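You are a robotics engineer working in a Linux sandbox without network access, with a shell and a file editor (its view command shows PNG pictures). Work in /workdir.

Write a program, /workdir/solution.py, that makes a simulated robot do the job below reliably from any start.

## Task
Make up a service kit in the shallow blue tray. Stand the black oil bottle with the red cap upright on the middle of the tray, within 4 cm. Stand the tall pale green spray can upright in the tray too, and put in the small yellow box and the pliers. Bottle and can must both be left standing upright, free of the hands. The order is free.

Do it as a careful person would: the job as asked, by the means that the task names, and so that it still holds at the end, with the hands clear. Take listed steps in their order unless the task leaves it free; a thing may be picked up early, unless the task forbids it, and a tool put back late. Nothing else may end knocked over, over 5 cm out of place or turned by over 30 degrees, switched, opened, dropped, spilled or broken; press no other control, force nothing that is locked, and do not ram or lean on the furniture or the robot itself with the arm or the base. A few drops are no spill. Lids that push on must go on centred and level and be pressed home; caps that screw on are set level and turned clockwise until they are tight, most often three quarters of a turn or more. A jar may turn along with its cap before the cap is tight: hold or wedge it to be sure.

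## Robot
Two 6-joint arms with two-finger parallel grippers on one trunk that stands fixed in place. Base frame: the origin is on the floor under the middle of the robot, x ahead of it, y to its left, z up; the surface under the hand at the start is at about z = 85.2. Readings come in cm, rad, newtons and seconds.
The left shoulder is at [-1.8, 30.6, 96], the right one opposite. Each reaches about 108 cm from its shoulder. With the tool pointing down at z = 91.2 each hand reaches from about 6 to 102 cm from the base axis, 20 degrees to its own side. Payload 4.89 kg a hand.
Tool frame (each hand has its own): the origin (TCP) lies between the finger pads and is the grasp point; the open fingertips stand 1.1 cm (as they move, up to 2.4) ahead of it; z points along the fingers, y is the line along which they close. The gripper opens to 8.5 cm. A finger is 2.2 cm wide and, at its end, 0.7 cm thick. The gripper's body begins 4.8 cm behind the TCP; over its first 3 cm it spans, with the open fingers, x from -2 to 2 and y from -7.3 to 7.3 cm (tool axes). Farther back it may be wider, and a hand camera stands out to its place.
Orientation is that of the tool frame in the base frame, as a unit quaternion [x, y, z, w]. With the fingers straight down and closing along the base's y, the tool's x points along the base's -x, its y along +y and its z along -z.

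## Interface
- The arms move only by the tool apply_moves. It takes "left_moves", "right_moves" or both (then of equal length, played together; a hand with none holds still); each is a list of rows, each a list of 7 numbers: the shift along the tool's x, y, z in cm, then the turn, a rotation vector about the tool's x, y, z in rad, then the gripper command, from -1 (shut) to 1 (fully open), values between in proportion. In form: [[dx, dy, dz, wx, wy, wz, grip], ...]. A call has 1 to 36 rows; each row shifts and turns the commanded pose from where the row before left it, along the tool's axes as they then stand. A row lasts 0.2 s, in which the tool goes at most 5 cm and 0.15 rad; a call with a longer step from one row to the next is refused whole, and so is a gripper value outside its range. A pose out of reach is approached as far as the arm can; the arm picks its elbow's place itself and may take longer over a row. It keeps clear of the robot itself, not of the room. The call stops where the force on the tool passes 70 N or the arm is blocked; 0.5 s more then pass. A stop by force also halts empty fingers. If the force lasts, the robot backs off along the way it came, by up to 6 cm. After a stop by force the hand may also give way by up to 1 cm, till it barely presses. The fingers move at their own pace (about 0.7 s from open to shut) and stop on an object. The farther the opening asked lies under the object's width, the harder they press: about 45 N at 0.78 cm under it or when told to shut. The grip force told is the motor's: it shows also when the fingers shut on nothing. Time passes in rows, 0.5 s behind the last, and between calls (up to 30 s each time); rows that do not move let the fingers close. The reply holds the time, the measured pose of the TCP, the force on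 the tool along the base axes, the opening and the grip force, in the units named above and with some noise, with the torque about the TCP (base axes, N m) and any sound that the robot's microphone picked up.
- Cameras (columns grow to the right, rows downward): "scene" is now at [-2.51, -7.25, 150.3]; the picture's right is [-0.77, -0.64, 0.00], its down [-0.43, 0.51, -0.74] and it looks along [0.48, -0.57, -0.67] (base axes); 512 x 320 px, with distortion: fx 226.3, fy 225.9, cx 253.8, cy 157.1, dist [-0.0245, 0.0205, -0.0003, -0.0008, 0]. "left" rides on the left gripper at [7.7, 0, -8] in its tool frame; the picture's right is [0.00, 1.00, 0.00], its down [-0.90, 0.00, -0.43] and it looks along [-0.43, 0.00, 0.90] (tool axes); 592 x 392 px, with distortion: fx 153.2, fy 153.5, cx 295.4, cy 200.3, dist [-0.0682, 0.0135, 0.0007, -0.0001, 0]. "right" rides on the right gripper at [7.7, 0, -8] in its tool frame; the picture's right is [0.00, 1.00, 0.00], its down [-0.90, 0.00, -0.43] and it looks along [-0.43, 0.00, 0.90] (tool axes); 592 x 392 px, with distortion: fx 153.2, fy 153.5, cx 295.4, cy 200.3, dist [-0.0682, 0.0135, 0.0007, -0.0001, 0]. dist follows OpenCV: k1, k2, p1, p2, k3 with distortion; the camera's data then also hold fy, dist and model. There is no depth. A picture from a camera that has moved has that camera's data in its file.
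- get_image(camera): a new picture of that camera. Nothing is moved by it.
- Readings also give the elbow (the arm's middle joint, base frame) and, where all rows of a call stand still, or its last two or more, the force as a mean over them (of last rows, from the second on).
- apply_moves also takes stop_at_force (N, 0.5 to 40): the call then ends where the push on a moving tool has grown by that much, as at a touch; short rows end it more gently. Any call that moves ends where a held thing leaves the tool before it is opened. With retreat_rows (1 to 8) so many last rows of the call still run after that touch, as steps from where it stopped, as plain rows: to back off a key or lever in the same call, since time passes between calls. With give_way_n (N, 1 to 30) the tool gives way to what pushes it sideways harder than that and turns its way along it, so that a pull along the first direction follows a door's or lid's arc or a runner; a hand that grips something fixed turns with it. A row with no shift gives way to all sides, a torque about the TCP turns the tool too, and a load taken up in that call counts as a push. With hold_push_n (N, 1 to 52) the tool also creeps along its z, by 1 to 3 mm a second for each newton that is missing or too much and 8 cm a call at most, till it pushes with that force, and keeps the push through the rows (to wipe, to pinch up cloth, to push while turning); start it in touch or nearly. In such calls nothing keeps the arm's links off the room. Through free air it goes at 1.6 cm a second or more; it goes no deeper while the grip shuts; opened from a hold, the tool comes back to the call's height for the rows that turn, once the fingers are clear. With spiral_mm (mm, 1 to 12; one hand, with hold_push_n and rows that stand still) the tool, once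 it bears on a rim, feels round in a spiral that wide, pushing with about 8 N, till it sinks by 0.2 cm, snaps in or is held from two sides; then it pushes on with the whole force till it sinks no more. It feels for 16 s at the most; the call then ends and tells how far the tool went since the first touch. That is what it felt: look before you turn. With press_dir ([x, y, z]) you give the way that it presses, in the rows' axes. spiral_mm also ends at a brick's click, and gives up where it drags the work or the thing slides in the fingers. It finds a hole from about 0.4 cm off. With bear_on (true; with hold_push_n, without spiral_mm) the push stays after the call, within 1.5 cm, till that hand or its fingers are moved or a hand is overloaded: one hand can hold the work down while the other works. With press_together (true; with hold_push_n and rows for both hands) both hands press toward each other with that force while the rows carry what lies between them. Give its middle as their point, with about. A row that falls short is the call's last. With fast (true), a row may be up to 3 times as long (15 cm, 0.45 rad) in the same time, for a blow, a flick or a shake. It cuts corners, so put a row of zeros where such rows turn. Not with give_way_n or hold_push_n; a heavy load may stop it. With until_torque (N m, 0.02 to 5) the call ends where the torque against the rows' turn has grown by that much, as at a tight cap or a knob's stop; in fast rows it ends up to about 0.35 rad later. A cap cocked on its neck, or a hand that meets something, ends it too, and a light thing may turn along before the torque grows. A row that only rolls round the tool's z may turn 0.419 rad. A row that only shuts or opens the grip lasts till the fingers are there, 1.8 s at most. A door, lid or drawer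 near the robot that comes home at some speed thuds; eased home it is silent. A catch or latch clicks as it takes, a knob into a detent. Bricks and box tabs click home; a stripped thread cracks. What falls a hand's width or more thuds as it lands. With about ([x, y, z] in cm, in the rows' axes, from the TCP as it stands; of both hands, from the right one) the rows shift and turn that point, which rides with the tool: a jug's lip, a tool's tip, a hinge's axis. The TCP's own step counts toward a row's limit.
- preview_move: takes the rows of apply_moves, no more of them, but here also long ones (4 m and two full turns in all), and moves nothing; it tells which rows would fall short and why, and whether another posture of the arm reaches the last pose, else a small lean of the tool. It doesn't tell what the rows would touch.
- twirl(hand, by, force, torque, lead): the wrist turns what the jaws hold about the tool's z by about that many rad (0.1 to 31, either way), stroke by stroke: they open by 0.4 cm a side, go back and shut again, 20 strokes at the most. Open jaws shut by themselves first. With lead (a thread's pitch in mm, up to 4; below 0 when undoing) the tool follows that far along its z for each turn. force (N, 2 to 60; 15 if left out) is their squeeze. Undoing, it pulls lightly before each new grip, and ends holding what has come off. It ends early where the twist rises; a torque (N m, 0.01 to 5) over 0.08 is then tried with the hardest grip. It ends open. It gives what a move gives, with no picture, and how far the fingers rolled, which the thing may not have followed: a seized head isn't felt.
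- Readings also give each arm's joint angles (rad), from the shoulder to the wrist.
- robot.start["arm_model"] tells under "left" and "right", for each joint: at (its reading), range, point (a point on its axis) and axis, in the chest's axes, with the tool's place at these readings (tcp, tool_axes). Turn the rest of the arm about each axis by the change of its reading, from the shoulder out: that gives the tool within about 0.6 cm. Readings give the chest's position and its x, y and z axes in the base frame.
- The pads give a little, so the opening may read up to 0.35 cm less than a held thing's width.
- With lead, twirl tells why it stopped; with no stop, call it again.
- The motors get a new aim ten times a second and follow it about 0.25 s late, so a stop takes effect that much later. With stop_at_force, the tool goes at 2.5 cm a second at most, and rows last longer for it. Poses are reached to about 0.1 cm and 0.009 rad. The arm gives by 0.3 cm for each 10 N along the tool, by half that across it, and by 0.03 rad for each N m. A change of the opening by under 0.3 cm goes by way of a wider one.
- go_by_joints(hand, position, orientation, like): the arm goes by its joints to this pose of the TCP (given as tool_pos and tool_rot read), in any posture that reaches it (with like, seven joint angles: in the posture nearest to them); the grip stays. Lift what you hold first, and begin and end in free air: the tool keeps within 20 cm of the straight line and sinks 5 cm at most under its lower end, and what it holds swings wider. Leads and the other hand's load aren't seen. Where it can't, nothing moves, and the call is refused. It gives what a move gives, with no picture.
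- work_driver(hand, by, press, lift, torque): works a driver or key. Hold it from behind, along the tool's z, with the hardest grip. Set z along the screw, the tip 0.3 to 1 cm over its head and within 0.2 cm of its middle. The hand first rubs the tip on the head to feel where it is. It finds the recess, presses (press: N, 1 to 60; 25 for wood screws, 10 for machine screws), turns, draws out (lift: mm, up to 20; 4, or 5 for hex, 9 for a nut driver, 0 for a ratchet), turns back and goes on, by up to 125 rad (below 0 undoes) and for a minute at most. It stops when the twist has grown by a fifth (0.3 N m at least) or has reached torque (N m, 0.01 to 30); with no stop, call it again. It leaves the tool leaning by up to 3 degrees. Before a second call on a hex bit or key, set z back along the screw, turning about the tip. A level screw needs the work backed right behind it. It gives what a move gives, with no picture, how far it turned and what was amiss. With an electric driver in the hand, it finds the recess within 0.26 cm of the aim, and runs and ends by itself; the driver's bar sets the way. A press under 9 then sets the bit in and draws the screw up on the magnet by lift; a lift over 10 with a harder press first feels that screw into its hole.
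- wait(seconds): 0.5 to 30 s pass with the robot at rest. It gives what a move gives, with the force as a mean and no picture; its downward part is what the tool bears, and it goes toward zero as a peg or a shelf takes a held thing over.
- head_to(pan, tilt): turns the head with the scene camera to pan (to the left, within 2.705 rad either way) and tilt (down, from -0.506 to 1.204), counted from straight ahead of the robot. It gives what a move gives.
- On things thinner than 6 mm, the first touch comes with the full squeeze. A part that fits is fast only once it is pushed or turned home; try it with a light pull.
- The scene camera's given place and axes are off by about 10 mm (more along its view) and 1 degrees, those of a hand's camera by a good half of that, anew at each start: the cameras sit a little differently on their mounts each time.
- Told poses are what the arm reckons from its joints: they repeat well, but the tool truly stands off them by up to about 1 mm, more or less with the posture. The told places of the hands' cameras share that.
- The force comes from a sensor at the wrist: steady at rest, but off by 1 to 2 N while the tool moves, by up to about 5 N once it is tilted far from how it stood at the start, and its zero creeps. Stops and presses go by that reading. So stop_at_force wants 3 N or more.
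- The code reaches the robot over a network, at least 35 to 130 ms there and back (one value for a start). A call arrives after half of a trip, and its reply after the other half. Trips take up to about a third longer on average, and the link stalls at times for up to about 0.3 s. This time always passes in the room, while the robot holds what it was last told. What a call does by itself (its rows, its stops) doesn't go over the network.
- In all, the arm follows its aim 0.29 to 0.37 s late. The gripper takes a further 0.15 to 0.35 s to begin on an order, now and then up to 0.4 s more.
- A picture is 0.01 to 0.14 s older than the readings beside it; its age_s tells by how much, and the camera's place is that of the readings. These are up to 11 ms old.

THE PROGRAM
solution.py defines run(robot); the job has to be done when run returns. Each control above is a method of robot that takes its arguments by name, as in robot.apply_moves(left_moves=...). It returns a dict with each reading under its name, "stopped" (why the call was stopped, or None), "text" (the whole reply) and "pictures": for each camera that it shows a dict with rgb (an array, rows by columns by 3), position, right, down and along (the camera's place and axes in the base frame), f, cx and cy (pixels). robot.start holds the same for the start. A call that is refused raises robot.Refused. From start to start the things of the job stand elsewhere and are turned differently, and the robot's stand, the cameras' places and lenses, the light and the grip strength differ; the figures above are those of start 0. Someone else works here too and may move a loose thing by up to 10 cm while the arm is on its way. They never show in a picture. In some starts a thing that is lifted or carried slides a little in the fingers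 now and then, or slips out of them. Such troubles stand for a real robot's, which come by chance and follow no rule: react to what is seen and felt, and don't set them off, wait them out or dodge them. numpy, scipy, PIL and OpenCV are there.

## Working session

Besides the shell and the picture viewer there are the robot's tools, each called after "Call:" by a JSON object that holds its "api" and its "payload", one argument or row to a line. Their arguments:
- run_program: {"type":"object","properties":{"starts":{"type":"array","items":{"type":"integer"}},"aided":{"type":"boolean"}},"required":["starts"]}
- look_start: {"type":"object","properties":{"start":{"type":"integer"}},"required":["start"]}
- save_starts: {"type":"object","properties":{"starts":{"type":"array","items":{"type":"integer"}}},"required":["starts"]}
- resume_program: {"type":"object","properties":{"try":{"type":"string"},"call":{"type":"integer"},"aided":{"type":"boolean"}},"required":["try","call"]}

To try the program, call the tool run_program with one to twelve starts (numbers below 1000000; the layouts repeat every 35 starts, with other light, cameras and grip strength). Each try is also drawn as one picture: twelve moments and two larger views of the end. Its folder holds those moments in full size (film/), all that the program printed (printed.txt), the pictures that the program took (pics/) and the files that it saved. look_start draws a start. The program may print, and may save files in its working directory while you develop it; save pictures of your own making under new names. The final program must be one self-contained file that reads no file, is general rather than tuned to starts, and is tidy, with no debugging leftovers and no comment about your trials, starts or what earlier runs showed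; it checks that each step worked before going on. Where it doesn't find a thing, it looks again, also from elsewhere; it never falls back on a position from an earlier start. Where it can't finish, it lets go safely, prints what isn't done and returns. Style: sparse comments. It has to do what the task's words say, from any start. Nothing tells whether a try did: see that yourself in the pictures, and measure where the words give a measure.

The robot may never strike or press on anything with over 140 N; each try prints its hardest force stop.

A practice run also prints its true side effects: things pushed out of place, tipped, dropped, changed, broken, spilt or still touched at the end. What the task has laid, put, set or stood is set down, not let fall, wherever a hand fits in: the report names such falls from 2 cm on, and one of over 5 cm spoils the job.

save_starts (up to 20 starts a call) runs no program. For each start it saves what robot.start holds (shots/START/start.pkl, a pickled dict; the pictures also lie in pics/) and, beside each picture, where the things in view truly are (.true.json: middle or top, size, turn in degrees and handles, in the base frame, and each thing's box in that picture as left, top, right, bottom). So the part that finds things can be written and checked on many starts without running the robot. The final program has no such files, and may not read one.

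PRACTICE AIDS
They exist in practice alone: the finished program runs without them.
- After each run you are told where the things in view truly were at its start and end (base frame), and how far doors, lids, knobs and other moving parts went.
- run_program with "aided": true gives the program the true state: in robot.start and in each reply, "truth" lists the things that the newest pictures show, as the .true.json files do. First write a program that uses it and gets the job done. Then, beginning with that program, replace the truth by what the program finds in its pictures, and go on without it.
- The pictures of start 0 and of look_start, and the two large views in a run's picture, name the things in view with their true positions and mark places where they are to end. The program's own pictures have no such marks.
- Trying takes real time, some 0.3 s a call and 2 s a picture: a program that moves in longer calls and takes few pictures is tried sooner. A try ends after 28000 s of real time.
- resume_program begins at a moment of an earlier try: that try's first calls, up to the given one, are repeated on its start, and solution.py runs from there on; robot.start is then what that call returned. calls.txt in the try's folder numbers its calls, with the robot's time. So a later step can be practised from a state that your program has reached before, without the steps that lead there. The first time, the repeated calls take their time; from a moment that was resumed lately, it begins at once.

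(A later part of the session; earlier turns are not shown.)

```bash
cd /workdir && cat src/e_room.py src/f_plan.py
```

```text
# ---------------------------------------------------------------- clearance and paths

# held: the thing's name and its pose in the tool frame; hang: how far held pliers hang down
Grip = namedtuple("Grip", "hand opening held hang", defaults=(None, 0.0))
LINKS = len(Arm.RADII)


def load_balls(held, on_the_way):
    """The held thing's balls in the tool frame. On the way, the pliers may swing down and creep at any time."""
    name, in_hand = held
    points = BALLS[name][:, :3]
    if name == "pliers" and on_the_way:
        R = turn(np.outer(np.linspace(0, 1.5, 4), unit(np.cross(UP, in_hand.R[:, 0]))))
        in_hand, points = Pose(in_hand.p + 0.6 * in_hand.R[:, 2], R @ in_hand.R), points * [1.2, 1, 0]
    points = apply(in_hand, points).reshape(-1, 3)
    return np.c_[points, np.resize(BALLS[name][:, 3], len(points))]


class Room:
    """What is where, and how much room a hand's pose leaves."""

    def __init__(self, arms, cameras):
        self.arms, self.cameras = arms, cameras
        self.things, self.resting = {}, {}
        self.tried, self.barred = {name: [] for name in BALLS}, []
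        self.clutter = self.bounds = None

    def having(self, name, pose):
        """The same room with the thing at that pose, or without it."""
        other = copy.copy(self)
        other.things = {n: p for n, p in {**self.things, name: pose}.items() if p}
        return other

    def fence(self, discs):
        """Keeps the arms over the area that these discs (x, y, radius) span: beyond it there may be walls."""
        outward = ring(1, 1, 1, 0, 32)[:, :2]
        self.bounds = outward, (discs[:, :2] @ outward.T + discs[:, 2:]).max(0)

    def within(self, points):
        outward, limits = self.bounds
        return (limits - points[..., :2] @ outward.T).min(-1)

    def body(self, grip, tool):
        arm = self.arms[grip.hand]
        q, ok, links = arm.solve(tool)
        hand = hand_balls(grip.opening, self.cameras[grip.hand])
        points, radii = np.concatenate([links, apply(tool, hand[:, :3])], -2), np.r_[arm.RADII, hand[:, 3]]
        return q, ok, points, radii

    def to_things(self, points, apart_from=None):
        return np.min([distance_to(name, pose, points) for name, pose in self.things.items() if name != apart_from]
                      + [np.full(points.shape[:-1], 20.0)], 0)

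    def gaps(self, grip, tools, target=None, on_the_way=False):
        """Each ball's gap at each tool pose, less a margin for what isn't known exactly; the balls; the joints."""
        q, ok, points, radii = self.body(grip, tools)
        own, knuckles = len(radii), LINKS + FINGER_BALLS
        margin = np.r_[np.full(LINKS, 0.7), np.full(own - LINKS, 0.4)]
        if grip.held:
            balls = load_balls(grip.held, on_the_way)
            points = np.concatenate([points, apply(tools, balls[:, :3])], 1)
            radii, margin = np.r_[radii, balls[:, 3]], np.r_[margin, np.full(len(balls), 0.3)]
        gap = np.minimum(self.within(points), self.to_things(points, target))
        if self.clutter:
            gap[:, 2:] = np.minimum(gap[:, 2:], self.clutter.distance(points[:, 2:]))
        above = points[..., 2] - BENCH
        above[:, :2] += 5
        above[:, LINKS:knuckles] += 5
        above[:, knuckles:own] += 1
        above[:, own:] += 0.7 if on_the_way and grip.held and grip.held[0] != "pliers" else 20
        gap = np.minimum(gap, above)
        trunk = np.hypot(points[..., 0] + 3, points[..., 1]) - 6
        gap = np.minimum(gap, trunk) - radii - margin

        outer = np.r_[LINKS - 3:LINKS, LINKS + 8:len(radii)]
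        own_arm = np.linalg.norm(points[:, outer, None] - points[:, None, :11], axis=-1) - radii[outer, None] - radii[:11]
        gap[:, outer] = np.minimum(gap[:, outer], own_arm.min(2) + 0.5)
        for hand, (other, other_radii) in self.resting.items():
            if hand != grip.hand:
                large = other_radii > 2
                apart = np.linalg.norm(points[:, :, None] - other[large], axis=-1) - np.maximum(other_radii[large], 8)
                gap = np.minimum(gap, apart.min(2) - radii - 1)
        if target in self.things:
            rest = np.r_[:LINKS, knuckles:own]
            touch = distance_to(target, self.things[target], points[:, rest]) - radii[rest]
            gap[:, rest] = np.minimum(gap[:, rest], 4 * (touch - 0.15))
        for posture in self.barred:
            gap[:, LINKS - 1] = np.minimum(gap[:, LINKS - 1], 15 * np.linalg.norm(q - posture, axis=1) - 4)
        gap[~ok] = -20
        return gap, points, q

    def clearance(self, grip, tools, target=None):
        ok = self.arms[grip.hand].solve(tools)[1]
        least = np.full(ok.shape, -20.0)
        if ok.any():
            least[ok] = self.gaps(grip, nth(tools, ok), target)[0].min(1)
        return least

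    def swing_gaps(self, grip, start, tools):
        """The shoulder's least gap as it swings round from the start to each pose, whatever the route."""
        arm, angles = self.arms[grip.hand], np.linspace(-2.9, 2.9, 291)
        gaps = self.to_things(arm.shoulder(angles)) - arm.RADII[0] - 0.7
        at = np.clip(np.searchsorted(angles, arm.solve(start)[0][0]), 1, len(angles) - 1)
        gaps = np.where(gaps >= gaps[at - 1:at + 1].min(), np.maximum(gaps, 0.5), gaps)
        least = np.r_[np.minimum.accumulate(gaps[:at][::-1])[::-1], np.minimum.accumulate(gaps[at:])]
        return np.interp(arm.solve(tools)[0][..., 0], angles, least)

    def path_gap(self, grip, path, enough):
        """The least gap along the path. A ball that is in a tight spot at either end may stay as near to it."""
        gap, points, q = self.gaps(grip, path, on_the_way=True)
        if gap[1:].min(initial=0) <= -20 or np.abs(np.diff(q, axis=0)).max(initial=0) > 0.6:
            return -20.0
        credit = 0
        for end in (0, -1):
            near = np.clip(2 - np.linalg.norm(points - points[end], axis=-1) / 5, 0, 1)
            credit = np.maximum(credit, (enough - gap[end] + 0.25) * near * (gap > gap[end] - 0.25))
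        return (gap + credit)[1:].min()

    def route(self, grip, start, goal, lowest=BENCH, enough=2.5):
        """Up, across and down, no higher than is worth it. Returns the legs and their clearance."""
        across = np.cross(UP, unit((goal.p - start.p) * [1, 1, 0]))
        base = max(lowest, min(start.p[2], goal.p[2]))
        options = itertools.product((0, 1.5, 3, 4, 5, 6.5, 8, 11, 15, 20, 26, 33), (0, 6, -6, 13, -13), (0, 1))
        best, best_merit = (None, -np.inf), -np.inf
        for cost, rise, bow, long_way in sorted((0.05 * (o[0] + 0.4 * abs(o[1]) + 8 * o[2]), *o) for o in options):
            if enough - cost < best_merit:
                break
            a, b = (self.arms[grip.hand].raised(q, max(base + rise - q.p[2], 0)) for q in (start, goal))
            middle = line(a, b, bow * across, long_way)
            if self.arms[grip.hand].solve(middle)[1][1:].all():
                legs = [line(start, a), middle, line(b, goal)]
                gap = self.path_gap(grip, join(legs), enough)
                merit = min(gap, enough) + 2 * min(gap - 0.5, 0) - cost
                if merit > best_merit:
                    best, best_merit = (legs, gap), merit
        return best

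    def high_route(self, grip, start, goal, height):
        """A route at that height if there is a clear one, else at any."""
        legs, gap = self.route(grip, start, goal, height)
        return (legs, gap) if gap > 0.5 else self.route(grip, start, goal)


def line(start, goal, bow=0.0, long_way=False):
    """Poses from start to goal; the turn about the vertical is kept apart, so that upright stays upright."""
    spin = heading(goal.R @ start.R.T)
    if long_way:
        spin -= np.copysign(2 * np.pi, spin)
    rest = turn_between(start.R, turn_z(-spin) @ goal.R)
    steps = max((np.linalg.norm(goal.p - start.p) + np.linalg.norm(bow)) / 2.0, (abs(spin) + np.linalg.norm(rest)) / 0.12)
    t = np.linspace(0, 1, int(np.ceil(steps)) + 1 + (steps == 0))[:, None]
    return Pose(start.p + t * (goal.p - start.p) + np.sin(np.pi * t) * bow, turn_z(spin * t[:, 0]) @ turn(t * rest) @ start.R)


def pieces(path, most):
    """The path cut into even pieces of at most so many steps."""
    steps = len(path.p) - 1
    cuts = np.linspace(0, steps, 1 + int(np.ceil(steps / max(most, 1)))).round().astype(int)
    return [nth(path, slice(a, b + 1)) for a, b in zip(cuts, cuts[1:])]


def timed(path, speed, spin):
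    """The path resampled to one pose a row, with a gentle start and end."""
    angles = Rotation.from_matrix(np.swapaxes(path.R[:-1], 1, 2) @ path.R[1:]).as_rotvec()
    cost = np.maximum(np.linalg.norm(np.diff(path.p, axis=0), axis=1) / speed, np.linalg.norm(angles, axis=1) / spin)
    clock = np.r_[0, np.cumsum(cost + 1e-9)]
    rows = 0 if clock[-1] < 0.01 else int(np.ceil(clock[-1])) + (2 if clock[-1] > 1 else 0)
    pace = np.minimum(1, np.minimum(np.arange(rows), np.arange(rows)[::-1]) / 3 + 1 / 3)
    at = np.interp(np.cumsum(pace) / max(pace.sum(), 1e-9) * clock[-1], clock, np.arange(len(clock)))
    i = np.minimum(at.astype(int), len(cost) - 1)
    t = (at - i)[:, None]
    return Pose(path.p[i] + t * (path.p[i + 1] - path.p[i]), path.R[i] @ turn(t * angles[i]))


def camera_poses(room, grip, start, eyes, aims):
    """Tool poses within reach that put the camera at the eyes with the aims in the free part of its picture,
    and the effort of getting there."""
    eyes, aims = (np.repeat(a, 12, 0) for a in np.broadcast_arrays(eyes, aims))
    spins = np.arange(len(eyes)) * np.pi / 6
    z = unit(aims - eyes)
    x = unit(np.cross(np.c_[np.sin(spins), -np.cos(spins), 0 * spins], z))
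    R = np.stack([x, np.cross(z, x), z], -1)
    tools = Pose(eyes - R @ room.cameras[grip.hand], R)
    q, ok, _ = room.arms[grip.hand].solve(tools)
    ok &= (z[:, 2] < -0.55) & (np.abs(q[:, 5]) < 2.6) & (room.swing_gaps(grip, start, tools) > 0.4)
    return nth(tools, ok), effort(room.arms[grip.hand], start, nth(tools, ok))


def effort(arm, start, tools):
    return np.abs(arm.solve(tools)[0] - arm.solve(start)[0]) @ [2, 1, 1, 1, 1, 1.5]


# ---------------------------------------------------------------- grips and places

ORDER = ("pliers", "box", "can", "bottle")
HOVER = 7.0
ABOVE_ALL = BENCH + 28
OVER_HANDLES = 13.0
WIDTH = {"bottle": 4.0, "can": 6.5, "box": 2.8, "pliers": 2.0}
APPROACH = {"bottle": 7.2, "can": FULL_OPEN, "box": 6.4, "pliers": 4.8}
RELEASE = {"bottle": 6.2, "can": FULL_OPEN, "box": 5.2, "pliers": 3.8}
MIDDLE = {"bottle": (0, 0, 9), "can": (0, 0, 10), "box": (0, 0, 4.25), "pliers": (-3, 0.5, 0.6)}
ALL_ROUND = np.arange(24) * np.pi / 12

Plan = namedtuple("Plan", "tool legs gap merit carry", defaults=(None,))


def backed(tools, by):
    return Pose(tools.p - by * tools.R[..., 2], tools.R)


def lowest_point(name, pose):
    return (apply(pose, BALLS[name][:, :3])[:, 2] - BALLS[name][:, 3]).min()


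def grips(name, pose):
    """Tool poses that take hold of the thing, and how much each is disliked."""
    if name == "bottle":
        rows = [((0, 0, 21.3), yaw, lean, 0.012 * abs(lean)) for yaw in ALL_ROUND for lean in range(-60, 61, 15)]
    elif name == "can":
        rows = [((0, 0, height), yaw, side * lean, cost + 0.3 * (side < 0)) for yaw in ALL_ROUND for side in (1, -1)
                for height, lean, cost in ((16.8, 55, 0.3), (15.5, 65, 0), (14.5, 78, 0.2))]
    elif name == "box" and lean_of(pose.R) < 0.5:
        rows = [((0, 0, 6.2), yaw, lean, 0.012 * abs(lean)) for yaw in ALL_ROUND[::6] for lean in range(-60, 61, 15)]
    else:
        flat = name == "pliers"
        long_axis = pose.R[:, 0 if flat else 2]
        point = apply(pose, np.array([(0.1, 0, 0.6) if flat else MIDDLE[name]]))[0]
        pose = standing(*point[:2], np.arctan2(long_axis[1], long_axis[0]), lowest_point(name, pose) + (0.1 if flat else 0.6))
        rows = [(1.1 * np.sin(np.radians(abs(lean))) * UP - finger_reach(WIDTH[name]) * tool_axes(yaw, np.radians(lean))[:, 2], yaw, lean,
                 0.06 * abs(lean) + 0.002 * lean ** 2 + 0.8 * (yaw == 0) if flat else 0.012 * abs(lean))
                for yaw in (0, np.pi) for lean in np.arange(-4, 5) * (8 if flat else 11)]
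    tools = stack([Pose(np.array(point, float), tool_axes(yaw, np.radians(lean))) for point, yaw, lean, _ in rows])
    return compose(pose, tools), np.array([row[3] for row in rows])


def in_tray(name, pose, tray):
    """How far the thing keeps within the tray's walls."""
    x, y, _ = np.moveaxis(apply(compose(invert(tray), pose), BALLS[name][:, :3]), -1, 0)
    return (-outline_distance(x, y, *TRAY_HALF, TRAY_CORNER) - 1.0 - BALLS[name][:, 3]).min(-1)


def is_done(name, things):
    if name not in things or "tray" not in things:
        return False
    pose, tray = things[name], things["tray"]
    if name == "bottle" and np.linalg.norm((pose.p - tray.p)[:2]) > 2.8:
        return False
    return in_tray(name, pose, tray) > -0.8 and (name in ("box", "pliers") or lean_of(pose.R) < 0.1)


def at_rest(name, R):
    """The nearest orientation in which the thing may be set down."""
    axes = {"box": np.r_[R.T, -R.T], "pliers": np.array([R[:, 2], -R[:, 2]])}.get(name, R.T[2:])
    axis = axes[np.argmax(axes[:, 2])]
    return turn(unit(np.cross(axis, UP)) * np.arccos(np.clip(axis[2], -1, 1))) @ R


def in_the_way(room, name, spots):
    """Dislike of spots that things still to come will need: the flat pliers get the end that the bottle comes in by."""
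    things, tray = room.things, room.things["tray"]
    to_come = [other for other in ORDER if other != name and other in things and not is_done(other, things)]
    side = np.sign((things["bottle"].p - tray.p) @ tray.R[:, 0]) if "bottle" in to_come else 0
    at_that_end = side * (spots - tray.p) @ tray.R[:, 0] > 0
    if name == "pliers":
        return 1.5 * ~at_that_end * bool({"box", "can"} & set(to_come))
    costs = 1.5 * at_that_end * ("pliers" in to_come)
    for other in {"bottle", "can"} & set(to_come):
        lane = np.linspace(things[other].p, tray.p, 20)
        costs = costs + 0.15 * np.clip(14 - np.linalg.norm(spots[:, None] - lane, axis=-1).min(1), 0, None)
    return costs


def places(room, name, pose):
    """Poses for the thing in the tray, turned about the vertical from pose, and how much each is disliked."""
    tray, rest = room.things["tray"], at_rest(name, pose.R)
    if name == "bottle":
        spots = apply(tray, np.array([(0, 0, 0), (1.5, 0, 0), (-1.5, 0, 0), (0, 1.5, 0), (0, -1.5, 0)]))
        costs = np.linalg.norm(spots - tray.p, axis=1)
    else:
        spots = apply(tray, np.array([(side * x, y, 0) for side in (1, -1) for x in (9, 10.5, 12, 13.5, 15)
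                                      for y in (-7, -5, -2.5, 0, 2.5, 5, 7)]))
        costs = in_the_way(room, name, spots)
    spots, costs = np.repeat(spots, 24, 0), np.repeat(costs, 24)
    across = rest[:, np.argmin(np.abs(rest[2]) + [0, 0.1, 0.2])]
    R = np.tile(turn_z(ALL_ROUND + heading(tray.R) - np.arctan2(across[1], across[0])), (len(spots) // 24, 1, 1)) @ rest
    p = spots - (R @ MIDDLE[name]) * [1, 1, 0]
    p[:, 2] = TRAY_FLOOR - lowest_point(name, Pose(np.zeros(3), rest))
    poses = Pose(p, R)
    keep = in_tray(name, poses, tray) > 0.9
    if name != "bottle":
        balls = apply(poses, BALLS[name][:, :3])
        off_middle = (np.linalg.norm((balls - tray.p)[..., :2], axis=-1) - BALLS[name][:, 3]).min(1)
        keep &= (off_middle > 7.5) | is_done("bottle", room.things)
        costs = costs + 0.25 * np.clip(10 - off_middle, 0, None)
    return nth(poses, keep), costs[keep]


def strain(arm, tools):
    """Dislike of postures near the ends of the arm's reach and of its joints' ranges."""
    q = arm.solve(tools)[0]
    return np.clip(0.3 - np.minimum(q - arm.LOW, arm.HIGH - q), 0, None).sum(-1) * 4


def worth(gaps):
    return np.where(gaps > 0, 2.2 * np.sqrt(np.clip(gaps, 0, 2.5)), 5 * gaps - 1)


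def rank_places(room, grip, start):
    """Tool poses that set the held thing down, best first; their gaps and merits."""
    name, in_hand = grip.held
    room, arm = room.having(name, None), room.arms[grip.hand]
    poses, costs = places(room, name, compose(start, in_hand))
    tools = compose(poses, invert(in_hand))
    swing = room.swing_gaps(grip, start, tools)
    keep = arm.solve(tools)[1] & arm.solve(backed(tools, HOVER))[1] & (swing > -0.5)
    tools, costs, swing = nth(tools, keep), costs[keep], swing[keep]
    gaps = np.minimum(room.clearance(Grip(grip.hand, RELEASE[name], grip.held), tools), swing + 1)
    gaps = np.minimum(gaps, room.clearance(Grip(grip.hand, RELEASE[name]), backed(tools, HOVER)))
    merits = worth(gaps) - costs - 0.06 * effort(arm, start, tools) - strain(arm, tools)
    order = np.argsort(-merits)
    return nth(tools, order), gaps[order], merits[order]


def descent(grip, tool):
    """The last stretch to the pose that sets the thing down. Hanging pliers land on their handles and are laid over."""
    name, in_hand = grip.held
    if name != "pliers":
        return line(shifted(tool, 2.5 * UP), tool)
    angles = np.linspace(0, 0.9, 5)[:, None]
    arc = grip.hang * ((1.1 * np.sin(angles) - 0.52) * (tool.R @ in_hand.R[:, 0]) + np.cos(angles) * UP)
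    points = dense(np.r_[[(*arc[0, :2], OVER_HANDLES)], arc, [np.zeros(3)]])[:-3]
    return Pose(tool.p + points, np.tile(tool.R, (len(points), 1, 1)))


def plan_to(room, grip, start, tool, gap=np.inf, merit=0.0):
    """The way by which the held thing is set down with the tool at this pose."""
    room, down = room.having(grip.held[0], None), descent(grip, tool)
    legs, way = room.route(grip, start, nth(down, 0), down.p[0, 2], enough=1.0)
    if not legs:
        return None
    way = min(way, room.clearance(grip, down).min() + 0.5)
    height = legs[1].p[0, 2] - tool.p[2]
    return Plan(tool, legs, min(gap, way), merit - 0.1 * max(height - 5, 0) + 3 * min(way - 1, 0))


def plan_carry(room, grip, start, tries=6):
    tools, gaps, merits = rank_places(room, grip, start)
    best = None
    for i in range(min(tries, len(gaps))):
        if best and best.merit > merits[i] - 0.4:
            break
        plan = plan_to(room, grip, start, nth(tools, i), gaps[i], merits[i])
        if plan and (not best or plan.merit > best.merit):
            best = plan
    return best


def plan_pick(room, hand, start, name):
    """The grip from which the thing can best be brought to a place in the tray, with the route to above it."""
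    arm, pose, empty = room.arms[hand], room.things[name], Grip(hand, APPROACH[name])
    tools, costs = grips(name, pose)
    for R in room.tried[name][1:]:
        costs = costs + np.clip(1.5 - np.linalg.norm(tools.R - R, axis=(1, 2)), 0, None)
    gaps = np.min([room.clearance(empty, backed(tools, by), name) for by in (0, HOVER / 2, HOVER)]
                  + [room.swing_gaps(empty, start, backed(tools, HOVER)) + 0.5], 0)
    merits = worth(gaps) - costs - 0.04 * effort(arm, start, tools) - strain(arm, tools)
    options = []
    for i in np.argsort(-merits):
        if gaps[i] < -1 or (len(options) > 3 and merits[i] + 3.3 < sorted(o[0] for o in options)[-3]) or len(options) > 30:
            break
        grip = Grip(hand, WIDTH[name], (name, compose(invert(nth(tools, i)), pose)))
        place_merits = rank_places(room, grip, nth(tools, i))[2]
        if len(place_merits):
            options.append((merits[i] + place_merits[0], i, grip))
    best = None
    for promise, i, grip in sorted(options, reverse=True)[:5]:
        if best and best.merit > promise - 0.5:
            break
        tool = nth(tools, i)
        near = np.linalg.norm(start.p - backed(tool, HOVER).p) < 8
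        legs, gap = room.high_route(empty, start, backed(tool, HOVER), BENCH if near else ABOVE_ALL)
        carry = gap > -1 and plan_carry(room, grip, shifted(tool, UP), tries=2)
        if carry:
            plan = Plan(tool, legs, min(gaps[i], gap, carry.gap), merits[i] + carry.merit + 5 * min(gap - 0.5, 0), carry)
            best = plan if not best or plan.merit > best.merit else best
    return best


def plan_order(room, hand, start, names, least_gap, bound=np.inf):
    """The least lack of room with which these things can go in one after the other, the first of them, and its plan."""
    best = min(bound, 5.0 * len(names)), None, None
    for name in names:
        plan = best[0] > 0.2 and plan_pick(room, hand, start, name)
        lack = max(0.2 - plan.gap, 0) if plan and plan.gap > least_gap else np.inf
        if lack < best[0] - 0.2:
            after = room.having(name, compose(compose(plan.carry.tool, invert(plan.tool)), room.things[name]))
            others = [other for other in names if other != name]
            lack += plan_order(after, hand, backed(plan.carry.tool, HOVER), others, least_gap, best[0] - lack)[0]
        if lack < best[0] - 0.2:
            best = lack, name, plan
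    return best
```

```bash
cd /workdir && cat src/g_job.py
```

```text
# ---------------------------------------------------------------- the job

SURE = {"tray": 0.6, "bottle": 0.6, "can": 0.8, "box": 0.6, "pliers": 0.8}


class Trouble(Exception):
    pass


class Job:
    def __init__(self, robot):
        self.robot, self.state = robot, dict(robot.start)
        pictures = robot.start["pictures"]
        self.cameras = {name: Camera(pictures[name], self.tool(name) if name in HANDS else None) for name in pictures}
        self.room = Room({hand: Arm(hand, robot.start) for hand in HANDS}, {hand: self.cameras[hand].mount.p for hand in HANDS})
        self.views = [View(self.cameras[name], pictures[name], FULL_OPEN) for name in pictures]
        self.asked = dict.fromkeys(HANDS, FULL_OPEN)
        self.hand = self.held = self.apparent = None
        self.hang = self.tare = 0.0
        self.doubted, self.dropped = set(), set()
        self.known_free = np.concatenate([np.c_[points[:, :2], radii + 8] for points, radii in map(self.body, HANDS)]
                                         + [[(*(arm.base - 14 * arm.mirror)[:2], 19) for arm in self.room.arms.values()]])

    # ---- moving

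    def tool(self, hand=None):
        hand = hand or self.hand
        return Pose(np.array(self.state[f"{hand}_tool_pos"], float), Rotation.from_quat(self.state[f"{hand}_tool_rot"]).as_matrix())

    def opening(self, hand=None):
        return float(np.clip(self.state[f"{hand or self.hand}_opening"], 0, FULL_OPEN))

    def grip(self, hand=None):
        return Grip(hand or self.hand, self.opening(hand), self.held, self.hang)

    def upward_force(self):
        return self.state[f"{self.hand}_ft_force"][2]

    def body(self, hand):
        return self.room.body(self.grip(hand), self.tool(hand))[2:]

    def rows(self, poses, hand):
        """The rows that lead from where the tool is through these poses."""
        steps = compose(invert(join([stack([self.tool(hand)]), nth(poses, slice(-1))])), poses)
        grip = np.full(len(poses.p), 2 * self.asked[hand] / FULL_OPEN - 1)
        return {f"{hand}_moves": np.c_[steps.p, Rotation.from_matrix(steps.R).as_rotvec(), grip].tolist()}

    def is_refused(self, legs):
        """Asks the robot whether it can follow the legs. A posture that it can't take is avoided from then on."""
        path = join(legs)
        path = nth(path, np.linspace(0, len(path.p) - 1, min(len(path.p), 36)).round().astype(int))
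        short = self.robot.preview_move(**self.rows(path, self.hand)).get(f"{self.hand} hand would fall short")
        if short:
            log("REFUSED", short)
            self.room.barred.append(self.room.arms[self.hand].solve(path)[0][int(re.search(r"\d+", short)[0]) - 1])
        return bool(short)

    def follow(self, legs, speed=4.0, spin=0.13, hand=None, **options):
        """Moves along the legs. Returns why it was stopped, if it was."""
        hand, calls = hand or self.hand, [[]]
        for leg in legs:
            for piece in pieces(leg, len(leg.p) * 24 / (len(timed(leg, speed, spin).p) + 1)):
                poses = timed(piece, speed, spin)
                if len(calls[-1]) + len(poses.p) > 36:
                    calls.append([])
                calls[-1] += [nth(poses, i) for i in range(len(poses.p))]
        for call in filter(None, calls):
            self.state.update(self.robot.apply_moves(**self.rows(stack(call), hand), **options))
            if self.state["stopped"]:
                return self.state["stopped"]
            if np.linalg.norm(self.tool(hand).p - call[-1].p) > 1.5:
                return "the arm fell short"
        return None

    def move(self, legs, **options):
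        stopped = self.follow(legs, **options)
        if stopped:
            raise Trouble(stopped)

        self.asked[self.hand] = opening
        self.state.update(self.robot.apply_moves(**{f"{self.hand}_moves": [[0.0] * 6 + [2 * opening / FULL_OPEN - 1]] * 3}))

    # ---- looking

    def look(self, name=None):
        name = name or self.hand
        picture = self.robot.get_image(camera=name)["pictures"][name]
        return View(self.cameras[name], picture, self.opening(name) if name in HANDS else None)

    def level(self, points):
        inside = False
        if "tray" in self.room.things:
            x, y, _ = np.moveaxis((points - self.room.things["tray"].p) @ self.room.things["tray"].R, -1, 0)
            inside = outline_distance(x, y, *TRAY_HALF, TRAY_CORNER) < -1
        return np.where(inside, TRAY_FLOOR, BENCH + 0 * points[..., 0])

    def middle(self):
        return np.mean([pose.p for pose in self.room.things.values()], 0)

    def refence(self):
        discs = [self.known_free, np.reshape([(*pose.p[:2], 15) for pose in self.room.things.values()], (-1, 3))]
        if self.room.clutter:
            discs.append(np.c_[self.room.clutter.bench, np.full(len(self.room.clutter.bench), 5)])
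        self.room.fence(np.concatenate(discs))

    def find(self, name, views, middle, reach, lying=False):
        if name == "pliers":
            return locate_pliers(views, self.level, middle, reach)
        return locate(name, views, self.level if name != "tray" else lambda p: BENCH,
                      lambda p: p[0] > 10 and np.linalg.norm((p - middle)[:2]) < reach, lying)

    def take_stock(self, views):
        things = self.room.things
        for name in PARTS:
            found = self.find(name, views, *((things["tray"].p, 70) if "tray" in things else (np.zeros(3), 135)))
            if found and found.score > SURE[name]:
                things[name] = found.pose
        if self.hand and self.cameras[self.hand].calibrated:
            found = self.find("pliers", views, self.middle(), 50)
            if found.score > SURE["pliers"]:
                things["pliers"] = found.pose
        self.refence()

    def prepare(self):
        """Gets a first idea of where the work is, picks the nearer hand, and takes the other one out of its way."""
        self.take_stock(self.views)
        for pan in (0.0, -0.7, 0.7, -1.4, 1.4):
            if len(self.room.things) < 2:
                self.state.update(self.robot.head_to(pan=pan, tilt=0.75))
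                self.views.append(self.look("scene"))
                self.take_stock(self.views)
        if not self.room.things:
            raise Trouble("none of the things is in sight")
        self.hand = min(HANDS, key=lambda hand: np.linalg.norm(self.room.arms[hand].base - self.middle()))
        for hand in HANDS:
            tool = self.tool(hand)
            self.follow([line(tool, shifted(tool, max(BENCH + 39 - tool.p[2], 0) * UP))], hand=hand)
        for hand in set(HANDS) - {self.hand}:
            arm = self.room.arms[hand]
            self.follow([line(self.tool(hand), Pose(arm.base + [36, 12, 28] * arm.mirror, self.tool(hand).R))], hand=hand)
            self.room.resting[hand] = self.body(hand)

    def stereo_poses(self, tool):
        axes = tool.R @ self.cameras[self.hand].mount.R
        return [shifted(tool, -BASELINE * axes[..., 0]), shifted(tool, -BASELINE * axes[..., 1]), tool]

    def next_station(self, seen, focus, spread, stereo=False):
        """Goes to the clear place that adds most to what the views have shown around the focus points."""
        middle, camera = np.mean(focus, 0), self.cameras[self.hand]
        spots = np.concatenate([level_grid(middle, 54, 9, BENCH + height).reshape(-1, 3) for height in (0, 21)])
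        weight = np.exp(-(np.linalg.norm((spots[:, None] - focus)[..., :2], axis=-1).min(1) / spread) ** 2)
        weight *= np.clip((spots[:, 0] - np.min(focus, 0)[0]) / 10 + 1, 0, 1)
        eyes = np.concatenate([level_grid(middle, 42, 7, BENCH + height).reshape(-1, 3) for height in (46, 52)])
        aims = np.concatenate([share * middle + (1 - share) * (eyes * [1, 1, 0] + BENCH * UP) for share in (0.2, 0.7)])
        tools, efforts = camera_poses(self.room, self.grip(), self.tool(), np.tile(eyes, (2, 1)), aims)

        def sight(poses):
            rays = spots - poses.p[:, None]
            x, y = np.moveaxis(camera.project(rays @ poses.R), -1, 0) / np.reshape(camera.rays.shape[1::-1], (2, 1, 1))
            rays = unit(rays)
            return rays, np.clip((-rays[..., 2] - 0.4) * 4, 0, 1) * (np.abs(x - 0.5) < 0.42) * (y > 0.08) * (y < 0.62)

        rays, shown = sight(compose(tools, camera.mount))
        novelty, unlike = np.ones(shown.shape), np.ones(len(efforts))
        for view in seen:
            old_rays, old = sight(stack([view.pose]))
            novelty *= 1 - old * (0.3 + 0.7 * np.exp(-((rays - old_rays) ** 2).sum(-1) / 0.25))
            unlike = np.minimum(unlike, np.linalg.norm(tools.R[..., 1] - view.tool.R[:, 1], axis=1))
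        gain = (shown * novelty) @ weight
        merit = gain / gain.max(initial=1e-9) + 0.3 * unlike * stereo - 0.02 * efforts
        for n, batch in enumerate(np.array_split(np.argsort(-merit), 1 + len(merit) // 200)):
            stops = self.stereo_poses(nth(tools, batch))[0 if stereo else 2:]
            for i in np.flatnonzero(np.min([self.room.clearance(self.grip(), poses) for poses in stops], 0) > 0.5)[:2]:
                route = self.room.high_route if self.room.clutter else self.room.route
                legs, gap = route(self.grip(), self.tool(), nth(stops[0], i), BENCH + 34)
                if gap > max(0.4 - 0.3 * n, -2) and not self.is_refused(legs + [stack([nth(poses, i) for poses in stops])]):
                    self.move(legs)
                    views = [self.look()]
                    for poses in stops[1:]:
                        self.move([line(self.tool(), nth(poses, i))])
                        views.append(self.look())
                    return views
        raise Trouble("no place to look from")

    def survey(self):
        """Looks the bench over from several sides: calibrates the camera, finds the things, maps the rest."""
        room, camera = self.room, self.cameras[self.hand]
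        stations, mains = [], []
        while len(stations) < 5 or (len(room.things) < 5 and len(stations) < 9):
            focus = np.array([pose.p for pose in room.things.values()])
            stations.append(self.next_station(mains, focus, 22 if len(room.things) == 5 else 40, stereo=True))
            mains.append(stations[-1][-1])
            if len(stations) in (3, 5, 7):
                calibrate(camera, mains + [view for view in self.views if view.camera is camera], self.middle())
            self.take_stock(mains + [view for view in self.views if view.camera is camera or not camera.calibrated])
        clutter, arm = Clutter(self.middle()), room.arms[self.hand]
        for station in stations:
            for view in station[:-1]:
                view.update()
            links = np.r_[arm.solve(station[-1].tool)[2], [arm.base]][::2]
            radii = np.r_[arm.RADII, 9][::2]
            clutter.add(station, lambda x: (room.to_things(x) < 2) | (np.linalg.norm(x[:, None] - links, axis=-1) < radii + 4).any(1)
                        | (np.linalg.norm(x - arm.base, axis=-1) < 15))
        clutter.settle(room.to_things)
        room.clutter = clutter
        self.refence()

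    def search(self, names):
        """Looks for these things afresh, from more and more sides, till the views agree on where they are."""
        things, views, names = self.room.things, [], list(names)
        last = {name: things.get(name, things["tray"]).p for name in names}
        self.asked[self.hand] = FULL_OPEN
        while names and len(views) < 7:
            views += self.next_station(views, np.array([last[name] for name in names]), 10 + 3 * len(views))
            for name in names[:] if len(views) > 1 else ():
                found = self.find(name, views, last[name], min(8 * len(views), 36), lying=True)
                if found and found.score > SURE[name]:
                    things[name] = found.pose
                    names.remove(name)
        for name in set(names) - {"tray"}:
            things.pop(name, None)
        self.doubted.clear()
        self.refence()

    def watch(self):
        """Takes a picture and follows the things that it shows to have moved. Returns it, and whether any had."""
        view, things, moved = self.look(), self.room.things, False
        for name in (name for name in PARTS if name in things and not (self.held and name == self.held[0])):
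            judge = edge_match if name == "tray" else lambda *args: agreement(*args)[0]
            score = judge(name, things[name], view)
            if score > 0.5 or agreement(name, things[name], view)[1] < 0.3 or (name == "tray" and view.pose.p[2] < BENCH + 21):
                continue
            found = self.find(name, [view], things[name].p, 13, lying=True)
            if found and found.score > 0.4 and displacement(name, things[name], found.pose) > (3.0 if name == "tray" else 1.5):
                log("watch", name, score, judge(name, found.pose, view), found.pose.p)
                if judge(name, found.pose, view) > max(0.6, score + 0.25):
                    things[name], moved = found.pose, True
                    self.doubted.add(name)
        return view, moved

    # ---- picking up

    def check_ahead(self):
        view, moved = self.watch()
        if moved:
            raise Trouble("something has moved")
        return view

    def refit(self, name, view):
        """The thing's pose from close by."""
        old = self.room.things[name]
        if name == "pliers":
            pose, score = locate_pliers([view], self.level, old.p, 3)
        else:
            pose = fit(name, old, [view], rounds=3, trust=1.0 if name == "can" else 0.02)
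            score = agreement(name, pose, view, max)[0]
        if name in ("bottle", "can") and lean_of(old.R) < 0.5:
            pose = Pose(pose.p, old.R)
        log("refit", name, score, pose.p - old.p, heading(pose.R @ old.R.T))
        if score < 0.45:
            self.doubted.add(name)
            raise Trouble(f"the {name} isn't where it was")
        return pose

    def reach_for(self, name, plan):
        """Goes to just short of the thing, looking on the way. Returns the pose in which to take hold."""
        for _ in range(3):
            if self.is_refused(plan.legs + [line(backed(plan.tool, HOVER), plan.tool)]):
                break
            self.asked[self.hand] = APPROACH[name]
            self.move(plan.legs[:2])
            for piece in pieces(plan.legs[2], 6):
                if len(plan.legs[2].p) > 3:
                    self.check_ahead()
                self.move([piece], speed=2.5)
            pose = self.refit(name, self.check_ahead())
            change, self.room.things[name] = compose(pose, invert(self.room.things[name])), pose
            tool = compose(change, plan.tool)
            if np.linalg.norm(tool.p - plan.tool.p) < 1.0 and abs(heading(change.R)) < 0.15:
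                self.move([line(self.tool(), backed(tool, HOVER))], speed=1.5)
                return tool
            plan = plan_pick(self.room, self.hand, self.tool(), name)
            if not plan:
                break
        raise Trouble(f"no way to take hold of the {name}")

    def pick(self, name, plan):
        tool = self.reach_for(name, plan)
        try:
            for by in (HOVER / 2, 0):
                self.move([line(self.tool(), backed(tool, by))], speed=1.0, stop_at_force=6)
                if np.linalg.norm(self.refit(name, self.check_ahead()).p - self.room.things[name].p) > 1.3:
                    raise Trouble(f"the {name} has moved")
            self.tare = self.upward_force()
            self.set_grip(0.0)
            log("grip", name, self.opening(), self.state[f"{self.hand}_grip_force"])
            if abs(self.opening() - WIDTH[name]) > 0.8:
                raise Trouble(f"the fingers missed the {name}")
        except Trouble:
            self.doubted.add(name)
            self.let_go(name)
            raise
        pose = self.room.things[name]
        self.held = name, compose(invert(self.tool()), pose)
        if name != "pliers":
            self.apparent = compose(invert(self.tool()), fit(name, pose, [self.look()], ways=np.eye(6)[:3], trust=0.3))
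        self.carry([line(self.tool(), shifted(self.tool(), UP))], speed=0.5)

    def let_go(self, name):
        self.set_grip(max(RELEASE[name], self.asked[self.hand]))
        self.held, self.hang = None, 0.0
        self.follow([line(self.tool(), backed(self.tool(), HOVER))], speed=1.5)

    # ---- setting down

    def carry(self, legs, **options):
        """Moves with the thing in the hand. Returns why it was stopped, if it was."""
        name, in_hand = self.held
        stopped = self.follow(legs, **options)
        self.room.things[name] = compose(self.tool(), in_hand)
        if "left the tool" in str(stopped) or self.opening() < WIDTH[name] - 1.0:
            spot = apply(self.room.things[name], np.array([MIDDLE[name]]))[0]
            self.room.things[name] = standing(*spot[:2], z=self.level(spot))
            self.doubted.add(name)
            self.dropped.add(name)
            if self.opening() > 0.5 and self.tare - self.upward_force() > 1.8:
                self.lower()
            self.let_go(name)
            raise Trouble(f"the {name} slipped out")
        return stopped

    def lower(self):
        """Goes straight down till what hangs in the fingers bears on something."""
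        self.follow([line(self.tool(), shifted(self.tool(), (BENCH + 2 - self.tool().p[2]) * UP))], speed=0.3, stop_at_force=4)

    def has_changed(self):
        """Looks whether the held thing has slid in the fingers or another one has moved, and follows it."""
        (name, in_hand), tool, (view, moved) = self.held, self.tool(), self.watch()
        if name == "pliers":
            return moved
        slide = slide_of(name, compose(tool, self.apparent), view) * -UP @ tool.R
        self.held, self.apparent = (name, shifted(in_hand, slide)), shifted(self.apparent, slide)
        return moved or slide.any()

    def set_down(self, plan, early):
        """Carries out the plan and lets go. False if something changed on the way, or the touch came too early."""
        name, down = self.held[0], descent(self.grip(), plan.tool)
        log("carry", plan.gap, plan.tool.p, plan.legs[1].p[0, 2] - plan.tool.p[2])
        if self.is_refused(plan.legs + [down, line(plan.tool, backed(plan.tool, HOVER))]):
            return False
        for piece in (piece for leg in plan.legs for piece in pieces(leg, 9)):
            stopped = self.carry([piece], speed=2.5, spin=0.1)
            if self.has_changed() or stopped:
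                return False
        down = join([down, stack([shifted(plan.tool, -3.5 * UP)])])
        self.carry([down], speed=0.4 if name == "pliers" else 0.25, stop_at_force=8 if self.hang else 4)
        log("down", self.tool().p - plan.tool.p)
        height = self.tool().p[2] - plan.tool.p[2]
        if height > early:
            self.hang = max(self.hang, height + 0.4) if name == "pliers" else 0.0
            self.carry([line(self.tool(), shifted(self.tool(), 1.5 * UP))], speed=1.0)
            return False
        self.room.things[name] = compose(plan.tool, self.held[1])
        self.dropped.discard(name)
        self.let_go(name)
        self.watch()
        return True

    def place(self, name, origin):
        """Sets the held thing down in the tray, or else back where it came from."""
        for attempt in range(12):
            self.has_changed()
            plan = attempt < 9 and plan_carry(self.room, self.grip(), self.tool())
            if not plan or plan.gap < -2:
                plan = plan_to(self.room, self.grip(), self.tool(), compose(origin, invert(self.held[1])))
            if not plan or plan.gap < -2:
                break
            if self.set_down(plan, 0.8 if attempt < 2 else 2.8):
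                return
        self.abandon()
        raise Trouble(f"no way to set the {name} down in the tray")

    def abandon(self):
        """Sets what is in the hand down on whatever is below."""
        self.doubted.add(self.held[0])
        self.dropped.add(self.held[0])
        self.lower()
        self.let_go(self.held[0])

    # ---- the whole

    def undone(self):
        return [name for name in ORDER if name in self.dropped or not is_done(name, self.room.things)]

    def work(self):
        self.prepare()
        self.survey()
        if "tray" not in self.room.things:
            raise Trouble("the tray is nowhere to be seen")
        room, dead_ends = self.room, 0
        for _ in range(20):
            try:
                log("things", {n: np.round([*p.p, heading(p.R), lean_of(p.R)], 2).tolist() for n, p in self.room.things.items()})
                if self.doubted:
                    self.search(self.doubted)
                if not self.undone():
                    self.search(self.room.things)
                    if not self.undone():
                        return
                names = sorted(set(self.undone()) & set(room.things), key=lambda n: (len(room.tried[n]) // 3, ORDER.index(n)))
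                lack, name, plan = plan_order(room, self.hand, self.tool(), names, -1.0 - 0.4 * dead_ends)
                log("options", lack, name, plan and plan.gap, plan and plan.tool.R[:, 2])
                if plan:
                    room.tried[name].append(plan.tool.R)
                    self.pick(name, plan)
                    self.place(name, compose(shifted(self.tool(), -UP), self.held[1]))
                elif dead_ends < 3:
                    dead_ends += 1
                    self.doubted.update(self.undone())
                else:
                    break
            except Trouble as trouble:
                log("TROUBLE", trouble)
        raise Trouble("no way to go on")

    def withdraw(self):
        if self.held:
            self.abandon()
        if self.hand:
            top = self.room.arms[self.hand].raised(self.tool(), max(ABOVE_ALL - self.tool().p[2], 0))
            self.follow([line(self.tool(), top)], speed=1.0, stop_at_force=10)


def run(robot):
    job = Job(robot)
    try:
        job.work()
    except (Trouble, robot.Refused) as trouble:
        print(f"Stopped: {trouble}.")
        job.withdraw()
    log("things", {n: np.round([*p.p, heading(p.R), lean_of(p.R)], 2).tolist() for n, p in job.room.things.items()})
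    undone = job.undone()
    print(f"Not set down in the tray as asked: {', '.join(undone)}." if undone else "The kit is complete.")
```

```bash
cd /workdir && cat dev/dbg.py dev/mk.py dev/sum.sh dev/lg.sh dev/ed.py dev/t_run.py dev/t_show.py dev/x_pinch.py; ls runs | tail -20
```

```text
# ---- development wrapper
import pickle, time, traceback
LOG=open('log.txt','w')
def log(*a):
    LOG.write(' '.join(str(np.round(x,2).tolist()) if isinstance(x,(np.ndarray,float)) else str(x) for x in a)+'\n'); LOG.flush()
class Spy:
    def __init__(s,robot): s.r=robot; s.start=robot.start; s.Refused=robot.Refused; s.shots=[]; s.state=dict(robot.start); s.n=0; s.last={}
    def __getattr__(s,k):
        f=getattr(s.r,k)
        def call(**kw):
            r=f(**kw); s.n+=1
            if k=='get_image':
                c=kw['camera']; d=dict(r['pictures'][c]); d['cam']=c; d['truth']=r.get('truth'); d['opening']=s.state.get(c+'_opening'); d['time']=s.state['time_s']; d['things']={n:tuple(p) for n,p in JOB.room.things.items()}; d['held']=JOB.held and (JOB.held[0],tuple(JOB.held[1])); d['call']=s.n; s.shots.append(d)
                d['tool']=(s.state.get(c+'_tool_pos'),s.state.get(c+'_tool_rot')); ch=[]
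                for t in r.get('truth') or []:
                    nm=t['name']; v=np.array(t.get('centre') or t.get('top') or [0,0,0]); o=s.last.get(nm)
                    if o is None or np.abs(o-v).max()>.15: ch.append('%s %s %s'%(nm.split()[-1],v.tolist(),t.get('yaw','')))
                    s.last[nm]=v
                if JOB.held:
                    T=JOB.tool(); key=dict(box=('box',),can=('can','button'),bottle=('bottle','lid'),pliers=('pliers',))[JOB.held[0]]; ch=[x for x in ch if x.split()[0] not in key+('handle',)]
                    for t in r.get('truth') or []:
                        if t['name'].split()[-1] in key:
                            v=(np.array(t['centre'])-T.p); o=s.inhand.setdefault(t['name'],T.R.T@v); dv=v-T.R@o
                            if np.abs(dv).max()>.25: ch.append('SLID %s %s'%(t['name'].split()[-1],np.round(dv,1).tolist()))
                else: s.inhand={}
                log('#%d pic %d %s'%(s.n,len(s.shots)-1,c),'; '.join(ch))
            elif k!='preview_move':
                s.state.update(r); h='left' if 'left_moves' in kw else 'right' if 'right_moves' in kw else getattr(s,'h','right'); s.h=h
                log('#%d t=%.1f'%(s.n,r['time_s']),k[:5],h[0],len(kw.get(h+'_moves',[])),{a:b for a,b in kw.items() if 'moves' not in a} or '','p',np.array(r[h+'_tool_pos']),'o',r[h+'_opening'],'F',np.array(r.get(h+'_mean force',r[h+'_ft_force'])),'q1',r[h+'_joint angles'][0],r['stopped'] or '',[l for l in r['text'].split('\n') if any(w in l for w in('sound','hardest','heard'))] or '')
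            return r
        return call
_run=globals().get('run')
def run(robot):
    spy=Spy(robot)
    try: BODY(spy)
    except Exception: log(traceback.format_exc()); print(traceback.format_exc()[-600:])
    finally:
        c=JOB.room.clutter
        pickle.dump(dict(shots=spy.shots,start=dict(robot.start),fix=JOB.cameras[JOB.hand].fix,hand=JOB.hand,clutter=c and dict(origin=c.origin,heights=c.heights,bench=c.bench,field=np.float16(c.field))),open('shots.pkl','wb'))
_init=Job.__init__
def _i(self,robot):
    global JOB; JOB=self; _init(self,robot)
Job.__init__=_i
import sys,glob
src=''.join(open(f).read() for f in sorted(glob.glob('/workdir/src/[a-z]_*.py')))
if len(sys.argv)>1 and sys.argv[1]=='final': out=src
else:
    out=src+open('/workdir/dev/dbg.py').read()+(open('/workdir/dev/'+sys.argv[1]).read() if len(sys.argv)>1 else 'BODY=_run\n')
open('/workdir/solution.py','w').write(out); compile(out,'s','exec'); print(out.count('\n'),'lines')
#!/bin/bash
# usage: sum.sh RUN: one line per start with the notable events
for d in /workdir/runs/$1_start*; do echo "== ${d##*start}: $(grep -h '^options\|^TROUBLE\|^watch\|^REFUSED\|^down\|Traceback\|Error' $d/log.txt | sed 's/^options [-0-9.]* \([a-zA-Z]*\) \([-0-9.]*\).*/\1(\2)/; s/^down .*, \([-0-9.]*\)\]/d\1/; s/^watch \([a-z]*\) \([0-9.]*\) \([0-9.]*\).*/w:\1:\2>\3/; s/^TROUBLE \(.*\)/[\1]/' | cut -c1-90 | tr '\n' ' ')"; done
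#!/bin/bash
# usage: lg.sh RUN START [from-call] [to-call]: everything;   with B=1 only the notes
awk -v f=${3:-34} -v t=${4:-9999} '/^#/{n=substr($1,2)+0} n>=f && n<=t' /workdir/runs/$1_start$2/log.txt | grep -v '^#[0-9]* pic [0-9]* [a-z]* $' | grep -v '^things' | sed "s/apply //; s/{'stop_at_force': \([0-9.]*\)}/s\1/; s/, /,/g; s/np.float64//g; s/stopped in row \([0-9]*\) ([a-z]* hand): the force on the tool changed.*tool got/TOUCH\1/" | ( [ -n "$B" ] && grep -v '^#[0-9]* t=' || cat ) | awk '!seen[$0]++' | cut -c1-200
def sub(f,a,b):
    f='/workdir/'+f; s=open(f).read(); assert s.count(a)==1,(f,a,s.count(a)); open(f,'w').write(s.replace(a,b))
def cut(f,a,b,new):
    f='/workdir/'+f; s=open(f).read(); assert s.count(a)==1,(f,a,s.count(a)); i=s.index(a); j=s.index(b,i+1) if b else len(s); open(f,'w').write(s[:i]+new+s[j:])
from t_find import *
def open_run(run,s):
    D=load(s,run); h=[x['cam'] for x in D['shots'] if x['cam']!='scene'][0]; cam=S.Camera(D['start']['pictures'][h],tool_of(D['start'],h))
    V=lambda i: S.View(cam,D['shots'][i],min(8.5,D['shots'][i]['opening']))
    for i in range(9): V(i)
    if 'fix' in D: cam.fix=D['fix']; cam.calibrated=True
    else:
        T=truth(D); S.calibrate(cam,[S.View(cam,D['start']['pictures'][h],8.5)]+[V(i) for i in range(2,15,3)],np.array([55,-55,85.2]))
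    return D,V
def truth_at(D,i):
    T={t['name']:t for t in D['start']['truth']}
    for s in D['shots'][:i+1]:
        for t in s['truth'] or []: T[t['name']]=t
    return T
COL=dict(blue=(255,0,0),red=(0,0,255),yellow=(0,255,255),green=(0,255,0),purple=(255,0,255))
def overlay(v,P={},masks=True):
    im=(255*(v.rgb[...,::-1]/255.)**.8).astype(np.uint8).copy()
    if masks:
        for c,m in v.masks.items(): im[m&v.free]=(im[m&v.free]*.5+np.array(COL[c])*.5)
        im[~v.free]//=2
    for n,p in P.items():
        for c,pts in S.PARTS.get(n,[]):
            cv2.drawContours(im,cv2.findContours(v.silhouette(S.apply(p,pts)).view(np.uint8),0,1)[0],-1,(255,255,255),1)
        if n=='pliers':
            for u in v.project(S.apply(p,np.c_[np.concatenate(S.SLEEVES+[S.HEAD]),np.full(28,.7)])): cv2.circle(im,tuple(np.int32(u).tolist()),1,(0,0,255),-1)
    return im

import fake,copy
def restore(run,s,i,truth_things=False):
    D,V=open_run(run,s); r=fake.Fake(s%35); r.start=D['start']; r.st=dict(D['start']); j=S.Job(r); h=D['hand']; sh=D['shots'][i]
    j.take_stock=lambda v:None; j.room.things={n:S.Pose(*p) for n,p in D['shots'][15]['things'].items()}; j.prepare()
    j.room.things={n:S.Pose(*p) for n,p in sh['things'].items()}; j.cameras[h]=V(0).camera
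    c=S.Clutter.__new__(S.Clutter); c.__dict__.update(D['clutter']); c.field=np.float32(c.field); j.room.clutter=c; j.refence()
    for d in (r.st,j.state): d[h+'_tool_pos'],d[h+'_tool_rot']=sh['tool']; d[h+'_opening']=sh['opening']
    j.held=sh['held'] and (sh['held'][0],S.Pose(*sh['held'][1])); return j,D,V
def why(room,grip,tools,target=None):
    if tools.p.ndim==1: tools=S.stack([tools])
    g,pts,q=room.gaps(grip,tools,target,len(tools.p)>3); i,b=np.unravel_index(g.argmin(),g.shape); p=pts[i,b]
    d={n:S.distance_to(n,P,p) for n,P in room.things.items() if not(grip.held and n==grip.held[0])}; d['clutter']=room.clutter.distance(p[None])[0]; d['bench']=p[2]-S.BENCH; d['fence']=room.within(p)
    return 'gap %.1f step %d/%d ball %d at %s %s q %s'%(g.min(),i,len(g),b,np.round(p),[(k,round(float(v),1)) for k,v in sorted(d.items(),key=lambda x:x[1])[:2]],np.round(q[i],1))
S.log=lambda *a:None
from t_run import *
run,s=sys.argv[1],int(sys.argv[2]); ids=list(map(int,sys.argv[3:]))
D,V=open_run(run,s); ims=[]; print('fix',np.round(D['fix'],3))
for i in ids:
    v=V(abs(i)); sh=D['shots'][abs(i)]; P={n:S.Pose(*p) for n,p in sh['things'].items()}
    im=overlay(v,P,masks=i<0); cv2.putText(im,str(i),(5,20),0,.7,(0,255,255),2); ims.append(im)
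while len(ims)%2: ims.append(ims[0]*0)
cv2.imwrite('/workdir/v/m.png',np.vstack([np.hstack(ims[k:k+2]) for k in range(0,len(ims),2)]))

def BODY(robot):
    global PINCH
    job=Job(robot); job.prepare(); job.survey(); h=job.hand
    WIDTH_=dict(WIDTH)
    for x in (-1.3,-1.9,-0.8,-2.5,-1.6):
        PINCH=x; APPROACH['pliers']=5.4; RELEASE['pliers']=4.6
        try:
            if job.doubted: job.search(job.doubted)
            plan=plan_pick(job.room,h,job.tool(),'pliers')
            tool=job.reach_for('pliers',plan)
            job.move([line(job.tool(),tool)],speed=1.0,stop_at_force=6)
            r=robot.wait(seconds=1.0); F0,M0=np.array(r[h+'_ft_force']),np.array(r[h+'_moment'])
            job.room.things['pliers']=job.refit('pliers',job.look())
            job.set_grip(0.0); P=job.room.things['pliers']
            job.held='pliers',compose(invert(job.tool()),P); job.look(); t0=job.tool()
            log('PINCH',x,'at',(job.tool().p-P.p)@P.R,'opening',job.opening(),job.state[h+'_grip_force'])
            job.follow([line(t0,shifted(t0,UP))],speed=.5); job.look()
            job.follow([line(job.tool(),shifted(t0,14*UP))],speed=2.5); job.look()
            r=robot.wait(seconds=2.0); F,M=np.array(r[h+'_ft_force'])-F0,np.array(r[h+'_moment'])-M0
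            log('LOAD',F,(M@P.R)*100,'opening',job.opening())
            for k in range(2):
                t1=Pose(t0.p+[-6,0,18],turn_z(.5)@t0.R); job.follow([line(job.tool(),t1),line(t1,shifted(t0,14*UP))],speed=2.5,spin=.1); job.look()
            robot.wait(seconds=8.0); v=job.look(); job.droop=droop_of(job.held[1],v); log('END',job.droop,job.opening())
            job.follow([line(job.tool(),shifted(t0,0.1*UP))],speed=.8,stop_at_force=8)
            job.let_go('pliers'); job.look(); job.doubted.add('pliers')
        except Trouble as t: log('TROUBLE',t)
016_start5
016_start7
017_start5
017_start7
018_start18
019_start15
019_start18
019_start24
020_start15
020_start18
020_start5
020_start7
021_start13
021_start2
021_start21
021_start24
021_start30
021_start33
021_start34
021_start6
```

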